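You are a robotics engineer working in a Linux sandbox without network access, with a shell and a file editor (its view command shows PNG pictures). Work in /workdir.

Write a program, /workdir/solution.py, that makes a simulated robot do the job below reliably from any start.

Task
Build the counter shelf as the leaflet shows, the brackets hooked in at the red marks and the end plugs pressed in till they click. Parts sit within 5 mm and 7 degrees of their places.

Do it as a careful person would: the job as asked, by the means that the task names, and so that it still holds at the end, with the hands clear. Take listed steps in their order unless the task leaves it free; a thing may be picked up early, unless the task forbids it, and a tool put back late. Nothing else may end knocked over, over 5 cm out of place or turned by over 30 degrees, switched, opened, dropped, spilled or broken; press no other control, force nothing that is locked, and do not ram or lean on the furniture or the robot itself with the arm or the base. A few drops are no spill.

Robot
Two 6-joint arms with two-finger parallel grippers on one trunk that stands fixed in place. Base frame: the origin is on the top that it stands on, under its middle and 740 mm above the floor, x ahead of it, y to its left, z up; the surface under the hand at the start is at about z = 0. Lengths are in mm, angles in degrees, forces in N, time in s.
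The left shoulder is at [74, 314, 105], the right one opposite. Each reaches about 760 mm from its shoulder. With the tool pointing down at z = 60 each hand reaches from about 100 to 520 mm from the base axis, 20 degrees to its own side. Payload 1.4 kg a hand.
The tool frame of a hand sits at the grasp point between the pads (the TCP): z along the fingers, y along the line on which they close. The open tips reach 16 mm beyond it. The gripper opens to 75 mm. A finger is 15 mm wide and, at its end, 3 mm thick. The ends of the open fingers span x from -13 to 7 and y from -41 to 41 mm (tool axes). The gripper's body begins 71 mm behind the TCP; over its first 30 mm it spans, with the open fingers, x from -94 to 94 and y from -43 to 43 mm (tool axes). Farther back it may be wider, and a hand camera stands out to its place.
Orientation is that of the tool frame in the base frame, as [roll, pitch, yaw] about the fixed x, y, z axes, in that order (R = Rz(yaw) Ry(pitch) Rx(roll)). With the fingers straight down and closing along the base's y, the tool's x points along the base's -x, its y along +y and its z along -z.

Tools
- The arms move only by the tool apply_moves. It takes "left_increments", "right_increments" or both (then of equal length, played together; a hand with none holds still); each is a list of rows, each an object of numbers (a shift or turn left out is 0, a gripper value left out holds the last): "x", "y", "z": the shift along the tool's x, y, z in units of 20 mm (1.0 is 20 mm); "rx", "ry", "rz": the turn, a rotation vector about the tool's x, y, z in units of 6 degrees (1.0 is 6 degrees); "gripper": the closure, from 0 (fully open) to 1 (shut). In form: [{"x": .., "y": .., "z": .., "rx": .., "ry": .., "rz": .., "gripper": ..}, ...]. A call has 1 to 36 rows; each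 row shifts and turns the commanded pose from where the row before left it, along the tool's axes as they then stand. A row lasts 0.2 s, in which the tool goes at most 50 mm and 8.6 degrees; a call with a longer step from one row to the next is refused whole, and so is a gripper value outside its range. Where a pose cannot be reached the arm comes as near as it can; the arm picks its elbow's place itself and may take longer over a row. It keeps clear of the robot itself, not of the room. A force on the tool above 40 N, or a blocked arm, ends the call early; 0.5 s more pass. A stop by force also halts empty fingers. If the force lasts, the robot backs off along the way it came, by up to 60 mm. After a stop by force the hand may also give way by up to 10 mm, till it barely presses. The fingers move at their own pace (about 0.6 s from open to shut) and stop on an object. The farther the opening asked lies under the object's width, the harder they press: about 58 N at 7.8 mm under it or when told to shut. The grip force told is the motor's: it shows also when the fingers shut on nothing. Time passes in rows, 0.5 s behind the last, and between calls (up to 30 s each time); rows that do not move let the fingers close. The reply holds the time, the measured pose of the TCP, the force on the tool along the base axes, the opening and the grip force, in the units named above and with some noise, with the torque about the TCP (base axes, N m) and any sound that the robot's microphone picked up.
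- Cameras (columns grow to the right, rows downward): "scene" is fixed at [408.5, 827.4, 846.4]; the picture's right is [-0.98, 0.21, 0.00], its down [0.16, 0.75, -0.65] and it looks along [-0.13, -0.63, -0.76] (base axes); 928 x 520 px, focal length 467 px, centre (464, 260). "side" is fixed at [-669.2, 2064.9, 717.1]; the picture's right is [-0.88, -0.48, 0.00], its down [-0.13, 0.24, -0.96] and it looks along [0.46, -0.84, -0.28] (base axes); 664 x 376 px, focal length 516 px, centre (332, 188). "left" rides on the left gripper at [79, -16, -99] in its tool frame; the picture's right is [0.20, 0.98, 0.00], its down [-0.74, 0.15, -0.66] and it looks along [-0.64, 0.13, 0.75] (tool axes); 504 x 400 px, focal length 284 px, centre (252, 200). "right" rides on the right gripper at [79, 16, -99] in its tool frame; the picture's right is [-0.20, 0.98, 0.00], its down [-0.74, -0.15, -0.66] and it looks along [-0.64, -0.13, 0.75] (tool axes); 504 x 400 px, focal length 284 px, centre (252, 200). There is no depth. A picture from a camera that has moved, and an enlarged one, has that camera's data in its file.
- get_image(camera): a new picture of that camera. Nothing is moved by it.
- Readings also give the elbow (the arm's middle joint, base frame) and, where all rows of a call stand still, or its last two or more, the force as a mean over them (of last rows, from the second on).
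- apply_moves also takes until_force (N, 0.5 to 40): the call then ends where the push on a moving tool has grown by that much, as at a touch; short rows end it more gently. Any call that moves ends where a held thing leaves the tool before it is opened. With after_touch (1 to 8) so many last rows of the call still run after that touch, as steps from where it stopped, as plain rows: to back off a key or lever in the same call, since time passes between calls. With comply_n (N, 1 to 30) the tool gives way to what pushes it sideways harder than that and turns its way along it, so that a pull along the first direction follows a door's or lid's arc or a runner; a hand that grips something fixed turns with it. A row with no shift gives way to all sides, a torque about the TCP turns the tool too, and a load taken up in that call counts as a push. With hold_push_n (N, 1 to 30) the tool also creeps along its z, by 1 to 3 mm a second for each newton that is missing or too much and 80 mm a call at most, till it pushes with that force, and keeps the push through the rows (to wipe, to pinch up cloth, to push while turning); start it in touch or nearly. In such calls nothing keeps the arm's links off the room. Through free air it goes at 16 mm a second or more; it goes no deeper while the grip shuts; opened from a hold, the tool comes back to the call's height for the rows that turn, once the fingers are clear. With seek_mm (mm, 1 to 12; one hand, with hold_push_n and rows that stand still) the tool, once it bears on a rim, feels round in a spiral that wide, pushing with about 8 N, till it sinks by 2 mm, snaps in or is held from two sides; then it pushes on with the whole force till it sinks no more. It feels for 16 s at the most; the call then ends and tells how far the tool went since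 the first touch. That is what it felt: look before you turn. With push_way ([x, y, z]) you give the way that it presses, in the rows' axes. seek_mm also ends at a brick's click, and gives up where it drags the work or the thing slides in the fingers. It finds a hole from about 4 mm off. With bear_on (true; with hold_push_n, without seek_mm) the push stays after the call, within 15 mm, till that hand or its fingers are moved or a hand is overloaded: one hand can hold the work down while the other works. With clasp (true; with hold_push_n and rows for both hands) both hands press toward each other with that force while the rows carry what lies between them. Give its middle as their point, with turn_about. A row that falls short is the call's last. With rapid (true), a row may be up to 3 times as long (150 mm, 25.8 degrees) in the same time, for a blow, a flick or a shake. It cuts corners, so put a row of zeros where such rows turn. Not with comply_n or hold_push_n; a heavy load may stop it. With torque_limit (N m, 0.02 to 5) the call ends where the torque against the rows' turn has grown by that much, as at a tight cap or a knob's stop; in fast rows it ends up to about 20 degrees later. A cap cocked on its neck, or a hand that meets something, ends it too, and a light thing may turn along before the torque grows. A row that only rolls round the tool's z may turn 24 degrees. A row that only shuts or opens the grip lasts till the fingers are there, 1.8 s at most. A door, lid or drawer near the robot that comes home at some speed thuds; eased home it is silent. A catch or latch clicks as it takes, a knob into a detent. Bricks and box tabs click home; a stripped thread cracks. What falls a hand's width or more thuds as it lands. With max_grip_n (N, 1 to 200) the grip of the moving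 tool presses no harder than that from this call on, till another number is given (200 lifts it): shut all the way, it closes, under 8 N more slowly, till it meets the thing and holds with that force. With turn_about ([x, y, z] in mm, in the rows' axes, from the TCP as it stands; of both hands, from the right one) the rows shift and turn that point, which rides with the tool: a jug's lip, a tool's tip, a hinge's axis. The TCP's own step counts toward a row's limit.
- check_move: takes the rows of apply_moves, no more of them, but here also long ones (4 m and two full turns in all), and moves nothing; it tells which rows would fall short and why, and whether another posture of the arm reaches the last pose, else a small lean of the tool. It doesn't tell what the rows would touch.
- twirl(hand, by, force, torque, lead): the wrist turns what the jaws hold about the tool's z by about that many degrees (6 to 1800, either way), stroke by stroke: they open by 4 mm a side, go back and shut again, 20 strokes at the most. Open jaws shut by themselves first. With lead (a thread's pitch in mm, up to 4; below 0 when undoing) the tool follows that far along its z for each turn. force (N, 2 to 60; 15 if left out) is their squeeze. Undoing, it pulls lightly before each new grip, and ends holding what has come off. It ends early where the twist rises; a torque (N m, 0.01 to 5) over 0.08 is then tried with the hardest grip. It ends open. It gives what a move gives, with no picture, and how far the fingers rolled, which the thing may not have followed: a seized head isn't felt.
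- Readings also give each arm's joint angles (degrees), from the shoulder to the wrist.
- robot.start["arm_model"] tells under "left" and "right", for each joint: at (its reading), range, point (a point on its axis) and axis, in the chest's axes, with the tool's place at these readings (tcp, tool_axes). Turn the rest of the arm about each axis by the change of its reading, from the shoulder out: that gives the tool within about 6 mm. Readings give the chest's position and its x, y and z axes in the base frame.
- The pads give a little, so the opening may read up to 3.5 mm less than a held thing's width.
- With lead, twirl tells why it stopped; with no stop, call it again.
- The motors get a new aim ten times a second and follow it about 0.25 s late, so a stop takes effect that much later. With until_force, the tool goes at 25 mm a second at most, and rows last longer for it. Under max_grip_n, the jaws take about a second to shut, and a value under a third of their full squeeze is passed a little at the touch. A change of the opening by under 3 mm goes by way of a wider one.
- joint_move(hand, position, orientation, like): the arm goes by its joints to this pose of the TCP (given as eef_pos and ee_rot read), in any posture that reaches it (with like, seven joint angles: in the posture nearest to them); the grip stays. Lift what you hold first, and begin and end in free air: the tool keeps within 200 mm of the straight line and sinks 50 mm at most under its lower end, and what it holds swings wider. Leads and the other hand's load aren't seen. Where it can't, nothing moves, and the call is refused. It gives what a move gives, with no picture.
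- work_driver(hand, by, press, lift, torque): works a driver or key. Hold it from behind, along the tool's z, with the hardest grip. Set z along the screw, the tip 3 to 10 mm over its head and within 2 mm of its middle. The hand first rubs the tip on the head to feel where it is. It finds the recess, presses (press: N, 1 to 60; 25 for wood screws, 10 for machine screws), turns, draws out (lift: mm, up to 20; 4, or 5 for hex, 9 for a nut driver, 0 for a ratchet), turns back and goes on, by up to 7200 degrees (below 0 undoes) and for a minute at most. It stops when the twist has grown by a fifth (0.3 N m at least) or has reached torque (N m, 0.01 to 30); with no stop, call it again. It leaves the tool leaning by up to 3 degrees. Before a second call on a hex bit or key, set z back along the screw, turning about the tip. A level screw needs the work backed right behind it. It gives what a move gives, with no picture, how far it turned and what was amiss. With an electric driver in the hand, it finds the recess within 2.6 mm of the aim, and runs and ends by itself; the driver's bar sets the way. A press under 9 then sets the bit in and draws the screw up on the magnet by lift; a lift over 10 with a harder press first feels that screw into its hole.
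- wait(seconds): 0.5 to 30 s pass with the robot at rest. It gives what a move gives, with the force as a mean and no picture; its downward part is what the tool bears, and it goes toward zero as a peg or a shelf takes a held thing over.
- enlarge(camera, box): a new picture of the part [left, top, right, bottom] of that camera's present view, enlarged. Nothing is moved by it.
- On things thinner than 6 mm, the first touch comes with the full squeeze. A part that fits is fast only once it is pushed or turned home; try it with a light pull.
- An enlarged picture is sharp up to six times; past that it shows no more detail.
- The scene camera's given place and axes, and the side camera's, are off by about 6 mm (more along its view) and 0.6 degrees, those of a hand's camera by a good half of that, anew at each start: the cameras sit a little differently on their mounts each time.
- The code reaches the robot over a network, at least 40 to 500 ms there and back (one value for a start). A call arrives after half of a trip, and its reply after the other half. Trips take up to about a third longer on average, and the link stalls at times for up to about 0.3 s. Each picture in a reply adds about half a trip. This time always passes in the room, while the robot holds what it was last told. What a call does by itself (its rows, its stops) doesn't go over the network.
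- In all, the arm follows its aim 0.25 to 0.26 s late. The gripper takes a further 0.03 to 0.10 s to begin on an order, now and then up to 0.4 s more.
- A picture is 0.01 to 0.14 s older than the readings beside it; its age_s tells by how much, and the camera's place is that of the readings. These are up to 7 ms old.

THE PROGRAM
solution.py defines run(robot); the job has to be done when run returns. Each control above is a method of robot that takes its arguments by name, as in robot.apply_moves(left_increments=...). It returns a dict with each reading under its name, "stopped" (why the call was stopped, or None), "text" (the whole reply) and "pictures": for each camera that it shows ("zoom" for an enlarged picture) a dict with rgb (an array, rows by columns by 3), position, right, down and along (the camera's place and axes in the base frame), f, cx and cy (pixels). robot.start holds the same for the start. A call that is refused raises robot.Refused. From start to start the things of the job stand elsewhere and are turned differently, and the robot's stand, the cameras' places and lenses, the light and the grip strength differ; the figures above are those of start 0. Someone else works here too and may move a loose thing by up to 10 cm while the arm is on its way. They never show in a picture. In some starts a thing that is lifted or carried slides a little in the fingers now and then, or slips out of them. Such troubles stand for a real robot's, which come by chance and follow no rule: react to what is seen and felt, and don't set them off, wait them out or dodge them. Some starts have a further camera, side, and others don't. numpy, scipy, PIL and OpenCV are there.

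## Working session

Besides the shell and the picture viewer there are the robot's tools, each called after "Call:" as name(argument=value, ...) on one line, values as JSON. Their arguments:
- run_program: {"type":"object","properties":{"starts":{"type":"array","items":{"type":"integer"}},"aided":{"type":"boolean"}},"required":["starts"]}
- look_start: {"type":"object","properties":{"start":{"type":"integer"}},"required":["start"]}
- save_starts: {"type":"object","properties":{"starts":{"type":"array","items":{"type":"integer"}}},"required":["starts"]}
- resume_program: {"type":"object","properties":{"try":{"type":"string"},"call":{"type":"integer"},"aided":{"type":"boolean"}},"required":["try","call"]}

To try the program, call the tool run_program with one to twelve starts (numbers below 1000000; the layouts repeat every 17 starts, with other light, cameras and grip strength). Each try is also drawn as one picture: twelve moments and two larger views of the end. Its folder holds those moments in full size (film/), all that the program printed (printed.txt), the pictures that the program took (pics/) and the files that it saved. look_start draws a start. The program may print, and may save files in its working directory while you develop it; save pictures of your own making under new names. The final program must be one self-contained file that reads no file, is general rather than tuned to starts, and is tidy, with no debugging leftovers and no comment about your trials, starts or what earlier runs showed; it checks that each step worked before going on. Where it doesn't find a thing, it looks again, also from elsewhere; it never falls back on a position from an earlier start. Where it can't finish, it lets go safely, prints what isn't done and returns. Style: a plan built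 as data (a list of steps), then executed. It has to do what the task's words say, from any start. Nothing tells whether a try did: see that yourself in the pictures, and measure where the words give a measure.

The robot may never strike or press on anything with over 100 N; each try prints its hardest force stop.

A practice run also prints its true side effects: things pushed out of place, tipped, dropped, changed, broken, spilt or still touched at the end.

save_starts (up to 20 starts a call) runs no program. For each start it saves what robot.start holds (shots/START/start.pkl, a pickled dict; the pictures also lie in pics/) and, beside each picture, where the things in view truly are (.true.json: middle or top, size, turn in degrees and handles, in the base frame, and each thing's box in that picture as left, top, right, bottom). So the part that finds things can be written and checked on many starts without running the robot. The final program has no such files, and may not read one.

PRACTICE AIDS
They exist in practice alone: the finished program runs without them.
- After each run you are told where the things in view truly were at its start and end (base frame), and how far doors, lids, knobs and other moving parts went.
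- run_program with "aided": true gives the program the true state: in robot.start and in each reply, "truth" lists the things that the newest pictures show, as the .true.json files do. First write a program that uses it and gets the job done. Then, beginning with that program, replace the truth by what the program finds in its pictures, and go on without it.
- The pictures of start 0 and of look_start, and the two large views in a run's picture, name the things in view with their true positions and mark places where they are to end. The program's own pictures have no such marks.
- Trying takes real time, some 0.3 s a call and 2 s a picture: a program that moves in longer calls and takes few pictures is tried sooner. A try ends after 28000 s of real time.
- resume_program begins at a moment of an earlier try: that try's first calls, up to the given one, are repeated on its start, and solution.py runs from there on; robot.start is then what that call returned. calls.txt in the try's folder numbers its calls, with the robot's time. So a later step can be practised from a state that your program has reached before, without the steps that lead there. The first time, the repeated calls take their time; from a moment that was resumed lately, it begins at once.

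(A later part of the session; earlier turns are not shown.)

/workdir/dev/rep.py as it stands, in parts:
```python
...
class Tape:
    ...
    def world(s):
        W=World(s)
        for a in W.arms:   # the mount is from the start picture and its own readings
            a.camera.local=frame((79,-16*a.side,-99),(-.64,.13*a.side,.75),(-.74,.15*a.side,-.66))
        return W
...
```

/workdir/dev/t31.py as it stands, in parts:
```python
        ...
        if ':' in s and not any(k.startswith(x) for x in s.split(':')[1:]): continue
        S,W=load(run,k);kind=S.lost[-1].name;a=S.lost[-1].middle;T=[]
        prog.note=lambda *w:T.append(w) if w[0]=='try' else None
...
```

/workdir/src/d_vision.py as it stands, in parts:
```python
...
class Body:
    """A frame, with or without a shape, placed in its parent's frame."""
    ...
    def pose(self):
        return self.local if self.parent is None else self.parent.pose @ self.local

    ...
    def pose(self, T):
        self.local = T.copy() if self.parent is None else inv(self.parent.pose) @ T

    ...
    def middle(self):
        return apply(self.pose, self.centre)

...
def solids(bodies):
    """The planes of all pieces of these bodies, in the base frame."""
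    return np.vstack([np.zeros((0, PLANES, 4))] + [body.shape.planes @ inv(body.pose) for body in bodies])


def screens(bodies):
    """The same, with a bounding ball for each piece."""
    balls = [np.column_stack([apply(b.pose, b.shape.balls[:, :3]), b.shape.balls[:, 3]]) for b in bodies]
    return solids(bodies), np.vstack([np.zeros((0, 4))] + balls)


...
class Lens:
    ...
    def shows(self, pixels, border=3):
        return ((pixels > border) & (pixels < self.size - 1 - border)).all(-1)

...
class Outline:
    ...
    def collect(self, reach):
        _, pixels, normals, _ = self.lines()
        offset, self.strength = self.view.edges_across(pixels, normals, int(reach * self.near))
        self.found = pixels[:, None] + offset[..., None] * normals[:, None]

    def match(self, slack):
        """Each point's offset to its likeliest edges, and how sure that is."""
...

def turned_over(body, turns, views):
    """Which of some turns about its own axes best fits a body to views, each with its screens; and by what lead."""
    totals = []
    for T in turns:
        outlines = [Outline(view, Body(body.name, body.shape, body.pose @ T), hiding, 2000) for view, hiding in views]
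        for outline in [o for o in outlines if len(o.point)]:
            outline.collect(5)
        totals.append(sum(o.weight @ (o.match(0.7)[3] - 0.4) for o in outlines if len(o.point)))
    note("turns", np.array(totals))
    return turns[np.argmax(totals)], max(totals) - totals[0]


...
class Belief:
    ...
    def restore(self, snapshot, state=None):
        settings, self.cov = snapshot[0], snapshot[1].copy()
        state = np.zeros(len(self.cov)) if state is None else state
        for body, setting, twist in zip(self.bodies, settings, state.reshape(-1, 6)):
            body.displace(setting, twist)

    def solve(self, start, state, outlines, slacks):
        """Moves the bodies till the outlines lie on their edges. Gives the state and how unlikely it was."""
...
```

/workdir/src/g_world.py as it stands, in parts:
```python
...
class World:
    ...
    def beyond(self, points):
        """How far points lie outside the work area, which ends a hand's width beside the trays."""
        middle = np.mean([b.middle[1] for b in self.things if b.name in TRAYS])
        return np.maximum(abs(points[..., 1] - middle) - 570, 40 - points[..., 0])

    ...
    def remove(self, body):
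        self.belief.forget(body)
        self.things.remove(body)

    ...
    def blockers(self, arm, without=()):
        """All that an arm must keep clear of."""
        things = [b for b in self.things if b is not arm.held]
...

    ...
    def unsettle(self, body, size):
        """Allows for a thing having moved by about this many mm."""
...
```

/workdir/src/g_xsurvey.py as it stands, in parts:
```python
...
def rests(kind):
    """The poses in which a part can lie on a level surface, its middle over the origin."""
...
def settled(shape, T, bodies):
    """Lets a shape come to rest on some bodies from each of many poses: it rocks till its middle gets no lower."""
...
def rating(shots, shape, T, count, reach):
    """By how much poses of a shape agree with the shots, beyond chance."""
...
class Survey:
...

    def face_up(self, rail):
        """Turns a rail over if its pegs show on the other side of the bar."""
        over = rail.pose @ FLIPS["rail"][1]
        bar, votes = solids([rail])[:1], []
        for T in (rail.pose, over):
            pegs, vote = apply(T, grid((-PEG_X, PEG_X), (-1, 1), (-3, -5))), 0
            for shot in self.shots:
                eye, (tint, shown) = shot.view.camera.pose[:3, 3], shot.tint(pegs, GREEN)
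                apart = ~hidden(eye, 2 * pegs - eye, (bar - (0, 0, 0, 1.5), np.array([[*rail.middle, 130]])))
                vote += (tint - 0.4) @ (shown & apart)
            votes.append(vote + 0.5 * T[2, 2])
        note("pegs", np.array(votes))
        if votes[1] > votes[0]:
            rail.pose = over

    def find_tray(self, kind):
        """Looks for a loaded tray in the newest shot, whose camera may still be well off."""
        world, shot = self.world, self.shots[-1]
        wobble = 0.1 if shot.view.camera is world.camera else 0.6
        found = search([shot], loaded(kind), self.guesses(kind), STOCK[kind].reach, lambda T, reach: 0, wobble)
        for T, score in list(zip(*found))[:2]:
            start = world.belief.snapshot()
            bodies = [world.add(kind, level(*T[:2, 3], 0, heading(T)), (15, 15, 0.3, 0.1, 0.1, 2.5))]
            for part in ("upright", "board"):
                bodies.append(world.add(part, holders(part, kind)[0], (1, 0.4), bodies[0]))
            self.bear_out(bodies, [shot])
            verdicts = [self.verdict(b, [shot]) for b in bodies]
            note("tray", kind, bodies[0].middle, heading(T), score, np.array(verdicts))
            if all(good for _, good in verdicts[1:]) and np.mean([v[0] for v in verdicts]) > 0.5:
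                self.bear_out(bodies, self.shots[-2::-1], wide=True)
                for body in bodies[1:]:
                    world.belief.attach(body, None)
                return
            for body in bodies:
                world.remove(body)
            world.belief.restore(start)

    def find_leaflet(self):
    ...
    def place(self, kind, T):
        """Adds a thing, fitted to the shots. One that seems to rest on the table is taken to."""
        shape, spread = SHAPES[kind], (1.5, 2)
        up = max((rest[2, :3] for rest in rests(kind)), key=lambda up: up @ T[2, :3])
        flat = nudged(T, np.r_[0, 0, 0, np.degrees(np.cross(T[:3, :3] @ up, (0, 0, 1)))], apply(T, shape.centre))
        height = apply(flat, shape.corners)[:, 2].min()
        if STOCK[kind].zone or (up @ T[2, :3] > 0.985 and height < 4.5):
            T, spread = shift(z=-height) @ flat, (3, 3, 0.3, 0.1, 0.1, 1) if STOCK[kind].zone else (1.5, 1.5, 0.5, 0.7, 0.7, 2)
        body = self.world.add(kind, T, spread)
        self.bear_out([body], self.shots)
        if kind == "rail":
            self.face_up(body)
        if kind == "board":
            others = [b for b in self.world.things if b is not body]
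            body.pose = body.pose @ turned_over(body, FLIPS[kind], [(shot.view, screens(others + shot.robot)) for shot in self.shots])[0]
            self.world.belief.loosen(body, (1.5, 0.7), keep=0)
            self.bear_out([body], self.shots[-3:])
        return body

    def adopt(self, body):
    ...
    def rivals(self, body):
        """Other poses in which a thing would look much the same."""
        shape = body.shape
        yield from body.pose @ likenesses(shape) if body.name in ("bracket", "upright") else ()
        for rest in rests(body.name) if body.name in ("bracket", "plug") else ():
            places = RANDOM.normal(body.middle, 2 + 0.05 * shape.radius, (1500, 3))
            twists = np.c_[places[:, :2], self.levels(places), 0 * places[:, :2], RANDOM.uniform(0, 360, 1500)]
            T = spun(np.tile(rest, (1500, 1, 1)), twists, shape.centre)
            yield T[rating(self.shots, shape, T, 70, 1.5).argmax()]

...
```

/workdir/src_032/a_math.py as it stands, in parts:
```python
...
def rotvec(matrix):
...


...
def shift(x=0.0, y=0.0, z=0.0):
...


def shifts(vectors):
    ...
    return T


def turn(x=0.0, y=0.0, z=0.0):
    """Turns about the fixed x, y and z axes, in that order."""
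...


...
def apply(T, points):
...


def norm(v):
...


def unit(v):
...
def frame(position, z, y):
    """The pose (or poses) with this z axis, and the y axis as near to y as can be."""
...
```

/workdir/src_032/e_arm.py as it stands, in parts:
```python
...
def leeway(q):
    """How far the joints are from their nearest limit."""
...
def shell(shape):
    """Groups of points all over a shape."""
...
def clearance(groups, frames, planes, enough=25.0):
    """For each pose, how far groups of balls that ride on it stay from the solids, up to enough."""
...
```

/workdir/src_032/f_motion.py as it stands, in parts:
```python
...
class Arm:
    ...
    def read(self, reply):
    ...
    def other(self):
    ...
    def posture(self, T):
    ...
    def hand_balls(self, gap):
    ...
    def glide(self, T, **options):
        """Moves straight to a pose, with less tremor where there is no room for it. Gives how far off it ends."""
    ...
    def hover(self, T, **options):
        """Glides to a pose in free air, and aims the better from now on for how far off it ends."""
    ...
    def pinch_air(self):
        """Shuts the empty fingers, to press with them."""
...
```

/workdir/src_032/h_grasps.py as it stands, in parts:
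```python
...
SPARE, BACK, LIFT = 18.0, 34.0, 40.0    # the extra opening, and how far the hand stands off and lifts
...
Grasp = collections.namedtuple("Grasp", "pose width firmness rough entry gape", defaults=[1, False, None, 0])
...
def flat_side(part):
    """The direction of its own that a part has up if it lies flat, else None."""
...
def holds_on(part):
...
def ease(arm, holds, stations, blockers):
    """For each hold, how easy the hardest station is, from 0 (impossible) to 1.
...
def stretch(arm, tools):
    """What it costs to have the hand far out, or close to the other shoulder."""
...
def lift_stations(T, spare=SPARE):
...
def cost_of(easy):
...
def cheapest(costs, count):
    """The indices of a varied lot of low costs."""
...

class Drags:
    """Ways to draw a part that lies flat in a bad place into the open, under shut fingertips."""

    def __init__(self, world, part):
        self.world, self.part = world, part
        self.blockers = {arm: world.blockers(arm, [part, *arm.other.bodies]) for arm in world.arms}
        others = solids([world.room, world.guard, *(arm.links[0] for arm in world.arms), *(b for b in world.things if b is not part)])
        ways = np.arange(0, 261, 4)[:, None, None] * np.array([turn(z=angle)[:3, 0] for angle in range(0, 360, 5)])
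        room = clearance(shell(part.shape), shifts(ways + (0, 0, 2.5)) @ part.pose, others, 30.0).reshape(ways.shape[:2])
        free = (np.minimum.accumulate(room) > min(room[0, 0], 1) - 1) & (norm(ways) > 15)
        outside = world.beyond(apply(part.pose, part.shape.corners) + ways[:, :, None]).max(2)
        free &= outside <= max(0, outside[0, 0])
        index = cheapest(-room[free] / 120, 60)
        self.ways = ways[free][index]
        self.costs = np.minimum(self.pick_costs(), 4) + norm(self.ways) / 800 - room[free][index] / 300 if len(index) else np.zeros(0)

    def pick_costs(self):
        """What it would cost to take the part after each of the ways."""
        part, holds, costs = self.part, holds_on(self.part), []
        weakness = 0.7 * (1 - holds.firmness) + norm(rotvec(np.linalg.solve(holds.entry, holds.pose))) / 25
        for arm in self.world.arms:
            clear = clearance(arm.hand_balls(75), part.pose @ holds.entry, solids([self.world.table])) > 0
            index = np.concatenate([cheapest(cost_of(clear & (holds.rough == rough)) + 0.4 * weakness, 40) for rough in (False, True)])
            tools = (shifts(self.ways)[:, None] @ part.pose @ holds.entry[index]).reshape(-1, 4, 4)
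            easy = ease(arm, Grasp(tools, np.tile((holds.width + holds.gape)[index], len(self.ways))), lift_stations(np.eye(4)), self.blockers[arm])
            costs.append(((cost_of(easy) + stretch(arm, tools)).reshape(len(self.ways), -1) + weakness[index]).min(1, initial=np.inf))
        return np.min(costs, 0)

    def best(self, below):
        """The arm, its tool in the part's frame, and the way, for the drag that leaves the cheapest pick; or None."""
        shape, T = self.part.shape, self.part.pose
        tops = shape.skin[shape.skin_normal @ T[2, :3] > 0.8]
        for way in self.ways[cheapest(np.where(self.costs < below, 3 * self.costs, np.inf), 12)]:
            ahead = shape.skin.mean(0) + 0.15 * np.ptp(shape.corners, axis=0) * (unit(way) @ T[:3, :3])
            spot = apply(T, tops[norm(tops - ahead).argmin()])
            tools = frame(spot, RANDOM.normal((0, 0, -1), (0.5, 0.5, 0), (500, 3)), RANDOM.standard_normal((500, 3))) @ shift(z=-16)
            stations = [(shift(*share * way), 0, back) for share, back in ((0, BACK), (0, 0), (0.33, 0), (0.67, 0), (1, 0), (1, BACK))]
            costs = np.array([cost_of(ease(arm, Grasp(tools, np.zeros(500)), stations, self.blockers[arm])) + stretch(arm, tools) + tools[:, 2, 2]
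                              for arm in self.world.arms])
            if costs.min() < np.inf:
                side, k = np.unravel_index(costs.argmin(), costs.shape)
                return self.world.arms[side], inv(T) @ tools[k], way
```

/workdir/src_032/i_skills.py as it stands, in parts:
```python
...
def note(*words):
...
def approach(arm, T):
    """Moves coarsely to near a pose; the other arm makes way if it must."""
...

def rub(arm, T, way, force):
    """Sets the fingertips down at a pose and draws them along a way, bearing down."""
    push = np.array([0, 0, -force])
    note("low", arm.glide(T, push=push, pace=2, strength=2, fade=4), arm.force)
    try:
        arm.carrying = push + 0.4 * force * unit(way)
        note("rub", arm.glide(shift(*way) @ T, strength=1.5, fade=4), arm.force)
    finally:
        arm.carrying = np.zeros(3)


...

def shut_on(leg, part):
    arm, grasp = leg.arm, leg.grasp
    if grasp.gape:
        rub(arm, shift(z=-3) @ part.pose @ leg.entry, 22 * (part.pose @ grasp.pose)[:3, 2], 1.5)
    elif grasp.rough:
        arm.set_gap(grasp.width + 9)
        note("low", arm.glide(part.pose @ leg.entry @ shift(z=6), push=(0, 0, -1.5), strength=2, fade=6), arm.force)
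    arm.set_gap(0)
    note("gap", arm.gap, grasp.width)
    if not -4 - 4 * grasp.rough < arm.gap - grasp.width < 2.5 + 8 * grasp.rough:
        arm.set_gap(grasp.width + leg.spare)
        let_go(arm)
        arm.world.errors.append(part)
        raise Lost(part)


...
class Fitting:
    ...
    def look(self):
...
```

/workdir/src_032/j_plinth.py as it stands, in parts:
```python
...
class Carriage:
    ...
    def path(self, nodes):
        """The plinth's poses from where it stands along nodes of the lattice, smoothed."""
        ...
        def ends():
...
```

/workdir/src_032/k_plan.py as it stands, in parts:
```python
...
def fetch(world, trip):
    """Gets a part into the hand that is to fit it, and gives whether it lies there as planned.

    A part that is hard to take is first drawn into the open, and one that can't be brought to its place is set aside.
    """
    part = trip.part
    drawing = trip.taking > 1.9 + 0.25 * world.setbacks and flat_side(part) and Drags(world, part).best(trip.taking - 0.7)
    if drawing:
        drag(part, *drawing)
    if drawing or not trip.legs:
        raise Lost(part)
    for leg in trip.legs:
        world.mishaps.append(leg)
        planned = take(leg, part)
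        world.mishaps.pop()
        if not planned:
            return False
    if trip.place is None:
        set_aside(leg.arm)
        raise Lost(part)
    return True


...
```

```bash
cd /workdir; export OMP_NUM_THREADS=1; cp -r src src_033a; cat > /tmp/e.py <<'EOF'
import sys;sys.path.insert(0,'dev');from rp import rep
rep('d_v','''def turned_over(body, turns, views):
    """Which of some turns about its own axes best fits a body to views, each with its screens; and by what lead."""
    totals = []
    for T in turns:
        outlines = [Outline(view, Body(body.name, body.shape, body.pose @ T), hiding, 2000) for view, hiding in views]
        for outline in [o for o in outlines if len(o.point)]:
            outline.collect(5)
        totals.append(sum(o.weight @ (o.match(0.7)[3] - 0.4) for o in outlines if len(o.point)))
''','''def tally(body, views):
    """In some views, each with its screens: how much more of a body's outline lies on edges than by chance, and how much shows."""
    total = np.zeros(2)
    for outline in (Outline(view, body, hiding, 2000) for view, hiding in views):
        if len(outline.point):
            outline.collect(5)
            total += outline.weight @ (outline.match(0.7)[3] - 0.4), outline.weight.sum()
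    return total


def turned_over(body, turns, views):
    """Which of some turns about its own axes best fits a body to some views, and by what lead."""
    totals = [tally(Body(body.name, body.shape, body.pose @ T), views)[0] for T in turns]
''')
rep('g_x','''        bar, votes = solids([rail])[:1], []
''','''        bar, votes = solids([rail])[:1], []
        ground = solids([self.world.table, *(b for b in self.world.things if b.name in FIXTURES)])
''','''            votes.append(vote + 0.5 * T[2, 2])
''','''            sunk = -clearance(np.c_[pegs, np.zeros(len(pegs))], np.eye(4), ground)[0]
            votes.append(vote + 0.5 * T[2, 2] - len(self.shots) * np.clip(sunk - 2, 0, 3))
''','''            others = [b for b in self.world.things if b is not body]
            body.pose = body.pose @ turned_over(body, FLIPS[kind], [(shot.view, screens(others + shot.robot)) for shot in self.shots])[0]
''','''            body.pose = body.pose @ turned_over(body, FLIPS[kind], self.views(body))[0]
''','''    def face_up(self, rail):''','''    def views(self, body):
        """Each view with what may hide a thing in it."""
        return [(shot.view, screens([b for b in self.world.things if b is not body] + shot.robot)) for shot in self.shots]

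    def face_up(self, rail):''','''        world.remove(body)
        world.belief.restore(start)
        share *= 1''','''        if kind == "board":
            borne, shown = tally(body, self.views(body))
            note("tally", share, borne, shown)
            share = min(share, 0.4 + 2 * borne / (shown + 40))
        world.remove(body)
        world.belief.restore(start)
        share *= 1''','''        for rest in rests(body.name) if''','''        for side in (-1, 1) if shape.radius > 100 and body.name != "plinth" else ():
            slides = shifts(np.outer(side * np.arange(20, 100), np.eye(3)[np.ptp(shape.corners, axis=0).argmax()]))
            T = body.pose @ np.vstack([slides @ flip for flip in FLIPS.get(body.name, [np.eye(4)])])
            yield T[rating(self.shots, shape, T, 300, 2).argmax()]
        for rest in rests(body.name) if''')
EOF
python3 /tmp/e.py; grep -n "def clearance" -A22 src/b_shapes.py; grep -n "def shifts" -A6 src/a_math.py
sed -i 's/S,W=load(run,k);kind=S.lost\[-1\].name/S,W=load(run,k)\n        if not S.lost: continue\n        kind=S.lost[-1].name/' dev/t31.py
(timeout 550 python3 dev/t31.py 032 17 19 23 > /tmp/a.txt 2>&1 &  timeout 550 python3 dev/t31.py 032 26 21 > /tmp/b.txt 2>&1; wait); cat /tmp/a.txt /tmp/b.txt | cut -c1-170
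```

```text
41:def shifts(vectors):
42-    T = np.tile(np.eye(4), (np.size(vectors) // 3, 1, 1))
43-    T[:, :3, 3] = np.reshape(vectors, (-1, 3))
44-    return T
45-
46-
47-def turn(x=0.0, y=0.0, z=0.0):
17 s1_76 board r 1 true 169 | 5mm/t164/0.73/2 5mm/t164/0.71/2 54mm/t16/0.56/2 | near 5mm/t164/0.73/2 FOUND 9s
17 s2_398 board r 1 true 148 | 28mm/t145/0.49/1 68mm/t35/0.41/1 344mm/t20/0.34/0 | near  7s
17 s2_414 board r 3 true 148 | 7mm/t148/0.58/3 63mm/t149/0.38/2 13mm/t30/0.37/1 | near 7mm/t148/0.58/3 FOUND 14s
19 s1_102 board r 1 true 173 | 5mm/t174/0.70/3 5mm/t174/0.70/3 14mm/t6/0.50/2 | near 5mm/t174/0.70/3 FOUND 9s
19 s2_336 board r 1 true 145 | 3mm/t161/0.48/2 65mm/t9/0.41/2 96mm/t13/0.39/2 | near 3mm/t161/0.48/2  8s
19 s3_373 board r 1 true 136 | 0mm/t136/0.64/3 10mm/t143/0.53/2 24mm/t44/0.43/2 | near 0mm/t136/0.64/3 FOUND 8s
19 s4_507 board r 1 true 120 | 180mm/t141/0.60/2 171mm/t40/0.59/3 169mm/t141/0.44/2 | near  8s
19 s4_521 board r 3 true 120 | 62mm/t64/0.42/3 58mm/t62/0.39/2 28mm/t63/0.38/2 | near  10s
23 s1_189 upright r 1 true 86 | 8mm/t91/0.83/3 8mm/t88/0.80/3 6mm/t90/0.71/3 | near 8mm/t91/0.83/3 FOUND 6s
Traceback (most recent call last):
  File "/workdir/dev/t31.py", line 30, in <module>
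    t=time.process_time();n=len(W.find(kind));S.hunches=[];S.find(kind);T.sort(key=lambda w:-w[5])
                                                           ~~~~~~^^^^^^
  File "/workdir/src/g_xsurvey.py", line 536, in find
    trials = sorted((self.trial(kind, T) for T in self.candidates(kind)), key=lambda trial: -trial[0])
  File "/workdir/src/g_xsurvey.py", line 536, in <genexpr>
    trials = sorted((self.trial(kind, T) for T in self.candidates(kind)), key=lambda trial: -trial[0])
                     ~~~~~~~~~~^^^^^^^^^
  File "/workdir/src/g_xsurvey.py", line 505, in trial
    start, body = world.belief.snapshot(), self.place(kind, T)
                                           ~~~~~~~~~~^^^^^^^^^
  File "/workdir/src/g_xsurvey.py", line 489, in place
    self.face_up(body)
    ~~~~~~~~~~~~^^^^^^
  File "/workdir/src/g_xsurvey.py", line 412, in face_up
    sunk = -clearance(np.c_[pegs, np.zeros(len(pegs))], np.eye(4), ground)[0]
            ~~~~~~~~~^^^^^^^^^^^^^^^^^^^^^^^^^^^^^^^^^^^^^^^^^^^^^^^^^^^^^
  File "/workdir/src/e_arm.py", line 175, in clearance
    radii = (norm(groups[..., :3] - centres[:, None]) + groups[..., 3]).max(1)
numpy.exceptions.AxisError: axis 1 is out of bounds for array of dimension 1
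26 s1_105 board r 1 true 57 | 61mm/t54/0.56/2 9mm/t67/0.55/1 40mm/t54/0.53/2 | near 9mm/t67/0.55/1  8s
26 s2_152 board r 1 true 146 | 2mm/t146/0.58/2 51mm/t34/0.51/2 22mm/t34/0.46/2 | near 2mm/t146/0.58/2  9s
26 s2_171 board r 3 true 146 | 2mm/t146/0.64/7 2mm/t146/0.63/7 50mm/t34/0.56/6 | near 2mm/t146/0.64/7 FOUND 18s
26 s3_365 board r 1 true 74 | 290mm/t147/0.59/2 304mm/t33/0.50/2 254mm/t33/0.48/2 | near  7s
26 s3_380 board r 3 true 74 | 290mm/t147/0.59/7 248mm/t33/0.56/6 244mm/t39/0.47/4 | near 12mm/t101/0.38/2 FOUND 18s
26 s4_464 board r 1 true 124 | 4mm/t126/0.63/2 14mm/t54/0.59/2 53mm/t23/0.49/2 | near 4mm/t126/0.63/2  8s
26 s5_538 board r 1 true 6 | 4mm/t7/0.60/3 6mm/t5/0.51/2 56mm/t1/0.47/2 | near 4mm/t7/0.60/3  8s
26 s6_618 board r 1 true 138 | 7mm/t134/0.51/2 56mm/t45/0.32/2 67mm/t42/0.26/0 | near 7mm/t134/0.51/2  6s
26 s6_629 board r 3 true 138 | 4mm/t140/0.55/5 4mm/t140/0.53/5 61mm/t39/0.38/2 | near 4mm/t140/0.55/5  12s
21 s1_105 upright r 1 true 86 | 17mm/t86/0.66/2 24mm/t94/0.61/3 17mm/t93/0.57/3 | near 17mm/t86/0.66/2 FOUND 9s
21 s2_158 upright r 1 true 105 | 243mm/t4/0.11/0 104mm/t92/0.08/0 211mm/t90/0.06/0 | near  3s
21 s2_167 upright r 3 true 105 | 152mm/t85/0.58/2 131mm/t95/0.42/2 133mm/t85/0.38/2 | near  9s
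```

```bash
cd /workdir; export OMP_NUM_THREADS=1; sed -n 128,187p src/e_arm.py; cat > /tmp/e.py <<'EOF'
import sys;sys.path.insert(0,'dev');from rp import rep
rep('g_x','sunk = -clearance(np.c_[pegs, np.zeros(len(pegs))], np.eye(4), ground)[0]','sunk = -clearance(np.c_[pegs, np.zeros(len(pegs))][None], np.eye(4), ground)[0]')
EOF
python3 /tmp/e.py; timeout 550 python3 dev/t31.py 032 23:s2 | cut -c1-170
```

```text
                               ((-94, 8), 23, -49), ((-94, 8), 26, -68)]) for s in (-1, 1)}
TIPS = {s: finger_shape(s, [((-6.2, 5.7), 2.5, 14.3), ((-28, 7.5), 6.3, -14.3), ((-39.1, 7.1), 14, -32)], False)
        for s in (-1, 1)}
PALM = Shape([(box((-95, 10), 43, (-90, -63)), GREY, 0)])
FEET = Shape([(box((18, 102), (y - 106, y + 106), (0, 62)), GREY, 0) for y in (-300, 300)])    # the robot keeps its hands out


def thinned(points, spacing):
    """Some of the points, about this far apart; the first ones are preferred."""
    kept, distance = [], np.full(len(points), np.inf)
    while distance.max() > 0.7 * spacing:
        kept.append(points[distance.argmax()])
        distance = np.minimum(distance, norm(points - kept[-1]))
    return np.array(kept)


def grouped(balls):
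    """Balls (x, y, z, radius) in groups of near neighbours (groups x GROUP x 4)."""
    if len(balls) <= GROUP:
        return balls[None, np.arange(GROUP) % len(balls)]
    balls = balls[np.argsort(balls[:, np.ptp(balls[:, :3], axis=0).argmax()])]
    half = GROUP * int(np.ceil(len(balls) / GROUP / 2))
    return np.vstack([grouped(balls[:half]), grouped(balls[half:])])


@functools.cache
def shell(shape):
    """Groups of points all over a shape."""
    points = thinned(np.vstack([shape.corners, shape.point, shape.skin]), np.clip(shape.radius / 6, 6, 18))
    return grouped(np.column_stack([points, np.zeros(len(points))]))


def moved(T, balls):
    """Balls under poses (poses x ... x 4)."""
    T = np.reshape(T, (-1, 4, 4))
    centres = (balls[..., :3].reshape(-1, 3) @ T[:, :3, :3].transpose(0, 2, 1) + T[:, None, :3, 3])
    centres = centres.reshape(len(T), *balls.shape[:-1], 3)
    return np.concatenate([centres, np.broadcast_to(balls[..., 3:], (*centres.shape[:-1], 1))], -1)


def clearance(groups, frames, planes, enough=25.0):
    """For each pose, how far groups of balls that ride on it stay from the solids, up to enough."""
    frames = np.reshape(frames, (-1, 4, 4))
    if len(frames) > 600:
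        return np.concatenate([clearance(groups, part, planes, enough) for part in np.array_split(frames, len(frames) // 300)])
    result = np.full(len(frames), float(enough))
    centres = (groups[..., :3].min(1) + groups[..., :3].max(1)) / 2
    radii = (norm(groups[..., :3] - centres[:, None]) + groups[..., 3]).max(1)
    middle = centres.mean(0)
    reach = (norm(centres - middle) + radii).max() + enough
    places = frames[:, :3, :3] @ middle + frames[:, :3, 3]
    which, piece = np.nonzero((places @ planes[:, :, :3].transpose(1, 2, 0) + planes[:, :, 3].T[:, None]).max(0) < reach)
    local = (planes[piece] @ frames[which]).transpose(1, 0, 2).astype(np.float32)
    pair, group = np.nonzero((local[..., :3] @ centres.T.astype(np.float32) + local[..., 3:]).max(0) < radii + enough)
    near, balls = local.transpose(1, 0, 2)[pair], groups[group].astype(np.float32)
    distance = (near[..., :3] @ balls[..., :3].transpose(0, 2, 1) + near[..., 3:]).max(1) - balls[..., 3]
    np.minimum.at(result, which[pair], distance.min(1, initial=enough))
    return result


23 s2_271 rail r 1 true 180 | 3mm/t179/0.83/2 266mm/t0/-0.11/0 | near 3mm/t179/0.83/2 FOUND 3s
23 s2_279 rail r 3 true 180 | 3mm/t179/0.86/5 64mm/t93/0.23/2 266mm/t0/-0.12/0 | near 3mm/t179/0.86/5 FOUND 4s
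```

```bash
cd /workdir; cat src/f_motion.py
```

```text
class Failed(Exception):
    """A step didn't work."""


class Barred(Failed):
    """The robot can't make a move."""


class Lost(Exception):
    """A thing isn't where it was."""


class Arm:
    """One arm: where it is, where it may go, and the calls that move it."""

    def __init__(self, world, name, side):
        self.world, self.name, self.side = world, name, side
        self.shoulder = shift(60, 300 * side, 105.1)
        self.base = Body("base", None, self.shoulder @ shift(1.3, -1.3, -1.2) @ turn(y=-0.96))
        self.links = [Body("link", Shape([rod_piece(*r[1:]) for r in rods(side) if r[0] == k]), parent=self.base) for k in range(5)]
        self.linkage = Linkage(self.base, self.links)
        self.hand = Body(name + " hand", PALM, parent=self.linkage)
        self.fingers = [Body("finger", FINGERS[s], parent=self.hand) for s in (-1, 1)]
        self.wrist = Body("link", Shape([rod_piece(*r[1:]) for r in rods(side) if r[0] == 6]), parent=self.hand)
        self.balls = {}
        for link, a, b, radius in rods(side)[1:]:
            centres = np.linspace(a, b, 2 + int(norm(np.subtract(a, b)) / (0.8 * radius)))
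            self.balls.setdefault(link, []).extend([*c, radius] for c in centres)
        self.balls = {link: grouped(np.array(balls, float)) for link, balls in self.balls.items()}
        self.held, self.rough, self.shut, self.adrift = None, False, False, False
        self.motors, self.command, self.bias, self.carrying = None, None, np.zeros(6), np.zeros(3)
        self.rest = np.array([30 * side, -35, 90, 60, 0, 0.0])
        self.tremor = np.array([side, 1, -1, 1, side, side])
        start, belief = world.robot.start, world.belief
        self.read(start)
        picture = start["pictures"][name]
        self.camera = Body(name, None, inv(self.shoulder @ self.reading) @ camera_pose(picture), self.hand)
        self.lens = Lens(picture, self.camera)
        belief.loosen(self.base, (3.5, 2, 2, 0.25, 0.3, 0.25))
        belief.loosen(self.linkage, (0.3, 0.3, 0.3, 0.5, 1.3, 1.6))
        belief.loosen(self.hand, (0.7, 0.25))
        belief.loosen(self.camera, (3.8, 0.35))
        shared = np.zeros(len(belief.cov))
        shared[belief.own(self.base)][[0, 2]], shared[belief.own(self.linkage)][3] = (13, -2.5), 3.5
        belief.cov += np.outer(shared, shared)

    def read(self, reply):
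        self.reading = inv(self.shoulder) @ shift(*reply[self.name + "_eef_pos"]) @ turn(*reply[self.name + "_ee_rot"])
        told, exact = reply[self.name + "_joint angles"], joints(self.reading)
        told = np.array([-self.side * told[0], told[1], told[3], told[4], self.side * (told[5] - 90), -self.side * told[6]])
        self.motors = exact if abs(exact - told).max() < 0.3 else told
        self.gap, self.force = reply[self.name + "_finger_gap"], np.array(reply[self.name + "_ft_force"])
        if self.command is None:
            self.command = self.reading
        lag = ((self.motors - self.commanded) / friction(self.motors)).clip(-1, 1)
        self.linkage.angles = self.motors + FLEX * gravity(link_frames(self.motors)[0]) + BACKLASH * lag
        self.linkage.displace(self.linkage.errors, 0)
        for finger, s in zip(self.fingers, (-1, 1)):
            finger.local = shift(y=s * self.gap / 2)

    def stirred(self, before):
        """After a move from a posture: what was known of the hand's own small error fades."""
        keep = np.exp(-self.sweep(self.motors, before) / 250) * 0.93
        self.hand.local = blend(np.eye(4), self.hand.local, keep)
        self.world.belief.loosen(self.hand, np.sqrt(1 - keep ** 2) * np.array([0.7, 0.25]), keep=keep)
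        if self.held:
            self.world.belief.loosen(self.held, (0.4, 0.05, 0.4, 0.1, 0.5, 0.1), self.hand.pose)

    @property
    def q(self):
        return self.linkage.angles + self.linkage.errors

    @property
    def commanded(self):
        """The motor angles that the robot was last told."""
        q = joints(self.command)
        return q if np.isfinite(q).all() else self.motors

    @property
    def bodies(self):
        return [self.hand, self.wrist, *self.fingers, *self.links]

    @property
    def other(self):
        return self.world.arms[self.world.arms[0] is self]

    def hand_at(self, T, gap):
        """The hand's bodies as they would stand at a pose."""
        places = [T, T] + [T @ shift(y=s * min(gap, 75) / 2) for s in (-1, 1)]
        return [Body(b.name, b.shape, place) for b, place in zip(self.bodies, places)]

    def ghost(self, q, gap=None):
        """The arm's bodies as they would stand in a posture."""
        frames = self.base.pose @ link_frames(q)[0]
        return self.hand_at(frames[6], self.gap if gap is None else gap) + [Body(b.name, b.shape, T) for b, T in zip(self.links, frames)]

    def posture(self, T):
        return joints(inv(self.base.pose) @ T)

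    def leeway(self, q):
        return leeway(q - self.linkage.errors)

    def hand_balls(self, gap):
        fingers = [moved(shift(y=s * min(gap, 75) / 2), shell(FINGERS[s]))[0] for s in (-1, 1)]
        return np.vstack([self.balls[6], shell(PALM), *fingers])

    def room(self, q, blockers, gap=None, load=None, enough=25.0, hand=True):
        """How far the arm, with a load (groups of balls in the tool frame), stays from the solids and from itself."""
        frames = self.base.pose @ link_frames(q)
        hand = self.hand_balls(self.gap if gap is None else gap) if hand else self.balls[6]
        hand = hand if load is None else np.vstack([hand, load])
        rooms = [clearance(hand, frames[:, 6], blockers, enough)]
        rooms += [clearance(self.balls[k], frames[:, k], blockers, enough) for k in range(1, 5)]
        rooms += [(clearance(balls, np.linalg.solve(frames[:, k], frames[:, 6]), self.links[k].shape.planes) - 5) * enough / 13
                  for k, balls in enumerate((hand, hand, load)) if balls is not None]
        rooms.append(clearance(hand, frames[:, 6], FEET.planes) * enough / 13)
        return np.min(rooms, 0)

    def apart(self, q, ghost, gap, enough=40.0):
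        """How far the arm stays from the other arm's ghost; links count as bulkier than they are, as the robot wants."""
        frames = self.base.pose @ link_frames(q)
        balls = self.hand_balls(gap)
        rooms = [clearance(balls, frames[:, 6], solids(ghost[:4]), enough), clearance(balls, frames[:, 6], solids(ghost[4:]), enough + 22) - 22]
        return np.min(rooms + [clearance(self.balls[k], frames[:, k], solids(ghost), enough + 22) - 22 for k in range(1, 5)], 0)

    def empty(self):
        """Whether the fingers have shut on nothing."""
        return self.gap < 5

    def load(self):
        return moved(self.held.local, shell(self.held.shape))[0] if self.held else None

    def sweep(self, a, b):
        """About how far (mm) the fastest point of the arm goes between postures."""
        return norm((b - a) * (8, 8, 6, 4.5, 3.5, 3.5 if self.held else 2))

    def height(self, q, load):
        """The lowest point of the hand and its load."""
        balls = np.vstack([self.hand_balls(self.gap)] + ([] if load is None else [load])).reshape(-1, 4)
        T = self.base.pose @ tool_pose(q)
        return (T[:, 2, :3] @ balls[:, :3].T - balls[:, 3]).min(1) + T[:, 2, 3]

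    def way_out(self, start, margin):
        """Postures that lead out of a tight place by the roomiest small steps."""
        blockers, load, path = self.world.blockers(self), self.load(), [start]
        for _ in range(30):
            steps = RANDOM.standard_normal((80, 6)) * (1, 1, 1.3, 1.8, 2.2, 3) + 1.5 * (path[-1] - path[-2:][0])
            q = path[-1] + 12 * steps / self.sweep(steps, 0)[:, None]
            room = self.room(q, blockers, None, load, margin + 3) - 99 * ~(leeway(joints(tool_pose(q - self.linkage.errors))) > 1)
            k = (room + 0.1 * self.sweep(q, start) + 0.15 * self.height(q, load)).argmax()
            if room[k] < 0:
                break
            path.append(q[k])
            if room[k] > margin:
                break
        return path

    def route(self, goal, margin):
        """Postures from the present one to the goal."""
        path = self.connect(self.q, goal, margin, 200)
        for _ in range(2):
            if not path:
                head, tail = (self.way_out(q, margin) for q in (self.q, goal))
                path = self.connect(head[-1], tail[-1], margin, 500)
                path = path and head[:-1] + path + tail[-2::-1]
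        if not path:
            raise Failed(f"no free way for the {self.name} arm")
        return path

    def connect(self, start, goal, margin, attempts, high=100):
        """Postures from one to another, joined by free straight stretches that keep high; or None."""
        blockers, load = self.world.blockers(self), self.load()
        ends, lows = self.room([start, goal], blockers, None, load, margin + 3), self.height([start, goal], load)

        def free(a, b):
            q = np.linspace(a, b, 2 + int(self.sweep(a, b) / 12))[1:]
            gone = np.column_stack([self.sweep(q, start), self.sweep(q, goal)])
            bad = self.room(q, blockers, None, load, margin + 3) < np.minimum(margin, (ends + 0.1 * gone).min(1) - 1.5)
            bad |= self.height(q, load) < np.minimum(high, (lows + 0.15 * gone).min(1) - 12)
            bad |= np.isnan(joints(tool_pose(q - self.linkage.errors))[:, 1])
            return q[:np.append(bad, True).argmax()], len(q)

        def joined(a, b):
            q, count = free(a, b)
            return len(q) == count

        if joined(start, goal):
            return [start, goal]
        trees = [[[start]], [[goal]]]
        for attempt in range(attempts):
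            target = start + RANDOM.random() * (goal - start) + (0, -15, -10, 0, 0, 0)
            target = target + RANDOM.standard_normal(6) * (15 + attempt / 10)
            if attempt % 3 == 2:
                tree = trees[1 - attempt % 2]
                target = tree[RANDOM.integers(len(tree))][-1] + RANDOM.standard_normal(6) * (5, 5, 6, 9, 9, 12)
            target = np.clip(target, LOW + 4 + self.linkage.errors, HIGH - 4 + self.linkage.errors)
            found = []
            for tree in (trees if attempt % 2 else trees[::-1]):
                branch = tree[self.sweep(np.array([b[-1] for b in tree]), target).argmin()]
                q, count = free(branch[-1], target)
                if not len(q):
                    break
                tree += [branch + [p] for p in q[::-1][::10]][::-1]
                found.append(len(q) == count)
                target = q[-1]
            if found[1:] == [True]:
                break
        else:
            return None
        path = trees[0][-1] + trees[1][-1][-2::-1]
        for _ in range(14):
            i, j = sorted(RANDOM.integers(len(path) - 1, size=2))
            a, b = (path[k] + RANDOM.random() * (path[k + 1] - path[k]) for k in (i, j))
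            if i < j and joined(a, b):
                path = path[:i + 1] + [a, b] + path[j + 1:]
        return path

    def led(self, aims):
        """The aims, with each joint led by as much as it will trail."""
        lead, result = self.commanded - self.motors, []
        limits = np.linspace(friction(aims[0]), friction(aims[-1]), len(aims))
        for q, step, limit in zip(aims, np.diff(aims, axis=0, prepend=aims[:1]), limits):
            lead = (lead + 2 * step).clip(-limit, limit)
            result.append(q + lead)
        return np.array(result)

    def paced(self, path, mm=35.0, degrees=7.0):
        """The aims for a path, easing in and out, and slow where it is tight."""
        counts = [2 + int(self.sweep(a, b) / 6) for a, b in zip(path, path[1:])]
        postures, aims = (np.vstack(list(map(np.linspace, q, q[1:], counts))) for q in (path, [self.aim(q) for q in path]))
        q = self.led(aims)
        T = tool_pose(q)
        turned = norm(rotvec(T[1:, :3, :3] @ T[:-1, :3, :3].transpose(0, 2, 1)))
        steps = np.max([norm(np.diff(T[:, :3, 3], axis=0)) / mm, turned / degrees, abs(np.diff(q, axis=0)).max(1) / 11], 0)
        steps *= np.interp(self.room(postures[1:], self.world.blockers(self), load=self.load()), (6, 20), (3.5, 1))
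        done = np.r_[0, np.cumsum(steps + 1e-9)]
        pace = np.ones(int(np.ceil(done[-1] + 2.2)))
        pace[[1, -2]], pace[[0, -1]] = 0.65, 0.25
        return np.column_stack([np.interp(np.cumsum(pace) / pace.sum() * done[-1], done, column) for column in q.T])

    def aim(self, q, push=0):
        """The motor angles to command for a posture, bearing the load and pushing at its middle, else at the TCP."""
        frames = link_frames(q)[0]
        point = apply(frames[6] @ self.held.local, self.held.centre) if self.held else frames[6, :3, 3]
        bearing = torques(frames, point, (0, 0, PARTS[self.held.name].weight if self.held else 0))
        pushing = torques(frames, point, np.broadcast_to(push, 3))
        return q - self.linkage.errors - (FLEX + DROOP) * gravity(frames) + GIVE * bearing + (GIVE + FLEX) * pushing

    def rows(self, aims):
        """The rows that command these motor angles, one after the other."""
        rows = []
        for T in tool_pose(np.clip(aims, LOW - 0.8, HIGH + 0.8)):
            step, self.command = inv(self.command) @ T, T
            rows.append(dict(zip(("x", "y", "z", "rx", "ry", "rz"), np.r_[step[:3, 3] / 20, rotvec(step) / 6].tolist())))
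        return rows

    def stand_off(self, T):
        """A pose near T, and in a straight line from it, that leaves room for a coarse move."""
        lengths, ways = np.array([5, 10, 16, 24, 32, 44, 58, 74]), unit(grid(*[(0, -1, 1)] * 3))
        ways = np.vstack([ways, -T[:3, 2]])
        q = self.posture(np.array([[shift(*way * length) @ T for way in ways] for length in lengths]))
        within = self.leeway(q) > 1.5
        room = np.full(within.shape, -99.0)
        room[within] = self.room(q[within], self.world.blockers(self), load=self.load())
        score = np.where(np.minimum.accumulate(room) > room[0, 0] - 0.5, np.minimum(room, 21), -99) - 0.06 * lengths[:, None]
        length, way = np.unravel_index(score.argmax(), score.shape)
        return self.base.pose @ tool_pose(q[length, way]) if score.max() > max(room[0, 0], 0) + 1.5 else T

    def go(self, goal):
        """Moves to a posture by a free way. It may end some millimetres off."""
        if self.room(self.q, self.world.blockers(self), load=self.load())[0] < 14:
            with contextlib.suppress(Barred):
                self.glide(self.stand_off(self.hand.pose), pace=4, strength=1.6, fade=4)
        for margin in (22, 30, 40):
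            with contextlib.suppress(*[Barred] * (margin < 40)):
                self.world.play({self: self.paced(self.route(goal, margin))})
                break
        self.bias *= 0.4
        if self.adrift:
            self.realign()

    def within_range(self, q):
        """The posture nearest to q that the joints allow; the other joints keep the tool's place."""
        over = q - np.clip(q, LOW + self.linkage.errors, HIGH + self.linkage.errors)
        if not abs(over).max() < 8:
            raise Barred(f"out of the {self.name} arm's reach")
        if over.any():
            frames = link_frames(q)[0]
            J = np.linalg.solve(screws(frames[6]), joint_screws(frames)) * np.repeat((1, 1.5), 3)[:, None]
            q = q - over + np.linalg.lstsq(J * (over == 0), J @ over, rcond=None)[0]
        return q

    def line(self, T, push=0, pace=3.0, strength=2.6, fade=10, tremor=1.0):
        """The aims for a straight move that ends with a push. A fading tremor keeps the joints from sticking."""
        start = self.hand.pose
        way = difference(start, T)
        count = int(max(norm(way[:3]), 3 * norm(way[3:])) / pace) + 1
        q = self.posture(np.array([blend(start, T, (k + 1) / count) for k in range(count)]) @ inv(self.hand.local))
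        q = np.array([self.within_range(p) for p in q])
        aims, limit = np.array([self.aim(p, self.carrying) for p in q]), friction(q[-1])
        lead = (1 - 0.4 * tremor) * np.clip(q - self.q, -limit, limit)
        pushing = np.linspace(aims[-1], self.aim(q[-1], self.carrying + push), 5 if np.any(push) else 1)
        aims = np.vstack([aims + lead, pushing[1:], pushing[[-1] * (fade + 1)]])
        size = tremor * np.r_[np.full(len(aims) - fade - 1, min(2.0, strength)), np.linspace(strength, 0.9, fade), 0]
        return aims + self.bias + (size * (-1) ** np.arange(len(aims))[::-1])[:, None] * self.tremor * limit

    def glide(self, T, **options):
        """Moves straight to a pose, with less tremor where there is no room for it. Gives how far off it ends."""
        for tremor in (1.0, 0.6, 0.0):
            with contextlib.suppress(*[Barred] * (tremor > 0)):
                self.world.play({self: self.line(T, tremor=tremor, **options)}, rapid=True)
                return difference(self.hand.pose, T)

    def hover(self, T, **options):
        """Glides to a pose in free air, and aims the better from now on for how far off it ends."""
        miss = self.glide(T, **options)
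        self.learn(T)
        return miss

    def learn(self, T, share=0.45):
        off = np.nan_to_num(self.posture(T @ inv(self.hand.local)) - self.q)
        self.bias = np.clip(0.9 * self.bias + share * off, -2.5, 2.5)

    def set_gap(self, gap):
        if gap == 0 or self.shut or abs(self.gap - gap) > 2:
            self.shut = gap == 0
            if self.sweep(self.commanded, self.aim(self.q)) > 12:
                with contextlib.suppress(Barred):
                    self.world.play({self: self.aim(self.q)[None]}, rapid=True)
            self.world.call("apply_moves", **{self.name + "_increments": [{"gripper": 1 - min(gap, 75) / 75}]})

    def pinch_air(self):
        """Shuts the empty fingers, to press with them."""
        self.set_gap(0)
        self.shut = False

    def realign(self):
        """In free air, makes the robot's commanded pose and the one kept here the same again."""
        command = tool_pose(np.clip(self.aim(self.q), LOW + 1, HIGH - 1))
        T = self.shoulder @ command
        angles = Rotation.from_matrix(T[:3, :3]).as_euler("xyz", degrees=True)
        with contextlib.suppress(Barred):
            if not self.world.call("joint_move", hand=self.name, position=T[:3, 3].tolist(), orientation=angles.tolist())["stopped"]:
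                self.command, self.adrift = command, False
```

```bash
cd /workdir; export OMP_NUM_THREADS=1; cat > /tmp/e.py <<'EOF'
import sys;sys.path.insert(0,'dev');from rp import rep
t=open('src/h_grasps.py').read();i=t.index('class Drags:')
t=t[:i]+'''class Drags:
    """Ways to bring a part that lies in a bad place into the open with shut fingertips, set on its top or behind it."""

    def __init__(self, world, part):
        self.world, self.part = world, part
        self.blockers = {arm: world.blockers(arm, [part, *arm.other.bodies]) for arm in world.arms}
        things = [b for b in world.things if b is not part]
        others = solids([world.room, world.guard, *(arm.links[0] for arm in world.arms), *things])
        ways = np.arange(0, 261, 4)[:, None, None] * np.array([turn(z=angle)[:3, 0] for angle in range(0, 360, 5)])
        room = clearance(shell(part.shape), shifts(ways + (0, 0, 2.5)) @ part.pose, others, 30.0).reshape(ways.shape[:2])
        free = (np.minimum.accumulate(room) > min(room[0, 0], 1) - 1.5) & (norm(ways) > 15)
        outside = world.beyond(apply(part.pose, part.shape.corners) + ways[:, :, None]).max(2)
        free &= outside <= max(0, outside[0, 0])
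        index = cheapest(-room[free] / 120, 50)
        self.ways = ways[free][index]
        self.ends = shifts(self.ways) @ part.pose
        if len(index) and apply(part.pose, part.shape.corners)[:, 2].max() > np.ptp(part.shape.corners, axis=0).min() + 12:
            low = [b for b in things if apply(b.pose, b.shape.corners)[:, 2].min() < part.middle[2]]
            self.ends = settled(part.shape, self.ends, [b for b in low if b.name != "upright"] + [world.plates])
        self.costs = np.minimum([self.pick_cost(T) for T in self.ends], 4) + norm(self.ways) / 800 - room[free][index] / 300

    def pick_cost(self, T):
        """What it would cost to take the part at a pose."""
        holds, costs = holds_on(Body(self.part.name, self.part.shape, T)), []
        weakness = 0.7 * (1 - holds.firmness) + norm(rotvec(np.linalg.solve(holds.entry, holds.pose))) / 25
        for arm in self.world.arms:
            within = (arm.leeway(arm.posture(T @ holds.entry)) > 3) & ((T @ holds.entry)[:, 2, 2] < 0.2)
            index = np.concatenate([cheapest(cost_of(within & (holds.rough == rough)) + 0.2 * weakness, 40) for rough in (False, True)])
            if len(index):
                tools = Grasp(T @ holds.entry[index], (holds.width + holds.gape)[index])
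                easy = ease(arm, tools, lift_stations(np.eye(4)), self.blockers[arm])
                costs += list(cost_of(easy) + stretch(arm, tools.pose) + weakness[index])
        return min(costs, default=np.inf)

    def touches(self, way, count=600):
        """Poses of the tool that would move the part along a way, the push at each, and what they cost."""
        shape, T, ahead = self.part.shape, self.part.pose, unit(way)
        points, normals = apply(T, shape.skin), shape.skin_normal @ T[:3, :3].T
        levers, behind = points - apply(T, shape.skin.mean(0)), normals @ ahead < -0.65
        top = (normals[:, 2] > 0.6) & (normals @ ahead < 0.75) & ~behind
        costs = abs(np.cross(levers, ahead)[:, 2]) / 20 + np.where(top, abs(levers @ ahead - 0.3 * (levers @ ahead).max()) / 25 + 0.3, 0)
        k = RANDOM.choice(np.concatenate([cheapest(cost_of(kind) + costs, 12) for kind in (top, behind)]), count)
        spots = points[k] - np.outer(behind[k], 11 * ahead + (0, 0, 3))
        tools = frame(spots, RANDOM.normal((0, 0, -1), (0.5, 0.5, 0), (count, 3)), RANDOM.standard_normal((count, 3))) @ shift(z=-16)
        room = [clearance(self.world.arms[0].hand_balls(0), tools @ shift(z=-back), solids([self.part])) for back in (5, 15, BACK)]
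        return tools, -4 * normals[k] * top[k, None], costs[k] + cost_of(np.min(room, 0) > 0) + tools[:, 2, 2]

    def best(self, below):
        """The arm, its tool in the part's frame, its push, the way and the part's pose after it, for the drag that leaves the
        cheapest pick; or None."""
        for k in cheapest(np.where(self.costs < below, 3 * self.costs, np.inf), 12):
            way, (tools, pushes, costs) = self.ways[k], self.touches(self.ways[k])
            stations = [(shift(*share * way), 0, back) for share, back in ((0, BACK), (0, 0), (0.33, 0), (0.67, 0), (1, 0), (1, BACK))]
            costs = costs + [cost_of(ease(arm, Grasp(tools, 0 * pushes[:, 0]), stations, self.blockers[arm])) + stretch(arm, tools)
                             for arm in self.world.arms]
            if costs.min() < np.inf:
                side, j = np.unravel_index(costs.argmin(), costs.shape)
                return self.world.arms[side], inv(self.part.pose) @ tools[j], pushes[j], way, self.ends[k]
'''
open('src/h_grasps.py','w').write(t)
t=open('src/i_skills.py').read();i=t.index('def rub(');j=t.index('def shut_on(')
t=t[:i]+'''def rub(arm, T, way, push):
    """Sets the fingertips at a pose and draws them along a way, bearing on with a push."""
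    note("low", arm.glide(T, push=push, pace=2, strength=2, fade=4), arm.force)
    try:
        arm.carrying = push + max(0.4 * norm(push), 0.6) * unit(way)
        note("rub", arm.glide(shift(*way) @ T, strength=1.5, fade=4), arm.force)
    finally:
        arm.carrying = np.zeros(3)


def drag(part, arm, tool, push, way, end):
    note("drag", arm.name, (part.pose @ tool)[:3, 2], part.middle, push, way)
    arm.pinch_air()
    approach(arm, part.pose @ tool @ shift(z=-BACK))
    arm.world.unsettle(part, 2)
    arm.world.look(arm, [part])
    arm.hover(part.pose @ tool @ shift(z=-12))
    rub(arm, part.pose @ tool, way, push)
    part.pose = end
    part.anchor = part.anchor if part.anchor is None else shift(*way / 2) @ part.anchor
    arm.glide(arm.hand.pose @ shift(z=-BACK), pace=4, strength=2, fade=4)


'''+t[j:]
open('src/i_skills.py','w').write(t)
rep('i_s','22 * (part.pose @ grasp.pose)[:3, 2], 1.5)','22 * (part.pose @ grasp.pose)[:3, 2], np.array([0, 0, -1.5]))')
rep('k_p',' and flat_side(part) and Drags',' and Drags')
EOF
python3 /tmp/e.py; ls runs/030_start*/ck_* | awk -F/ '{a[$2]=a[$2]" "$3} END{for(k in a)print k,a[k]}' | sed 's/ck_//g;s/.pkl//g'; grep -n "skin" src/b_shapes.py | head
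```

```text
030_start113  0 1 2 3 4 5 6 7 8
030_start114  0 1 10 11 12 2 3 4 5 6 7 8 9
030_start105  0 1 10 11 12 2 3 4 5 6 7 8 9
030_start106  0 1 10 11 12 2 3 4 5 6 7 8 9
030_start116  0 1 10 11 12 2 3 4 5 6 7 8 9
030_start110  0 1 2 3 4 5 6 7 8 9
030_start102  0 1 10 11 12 2 3 4 5 6 7 8 9
107:        self.skin, self.skin_normal, self.skin_colour = rows[:, :3], rows[:, 3:6], rows[:, 6].astype(int)
```

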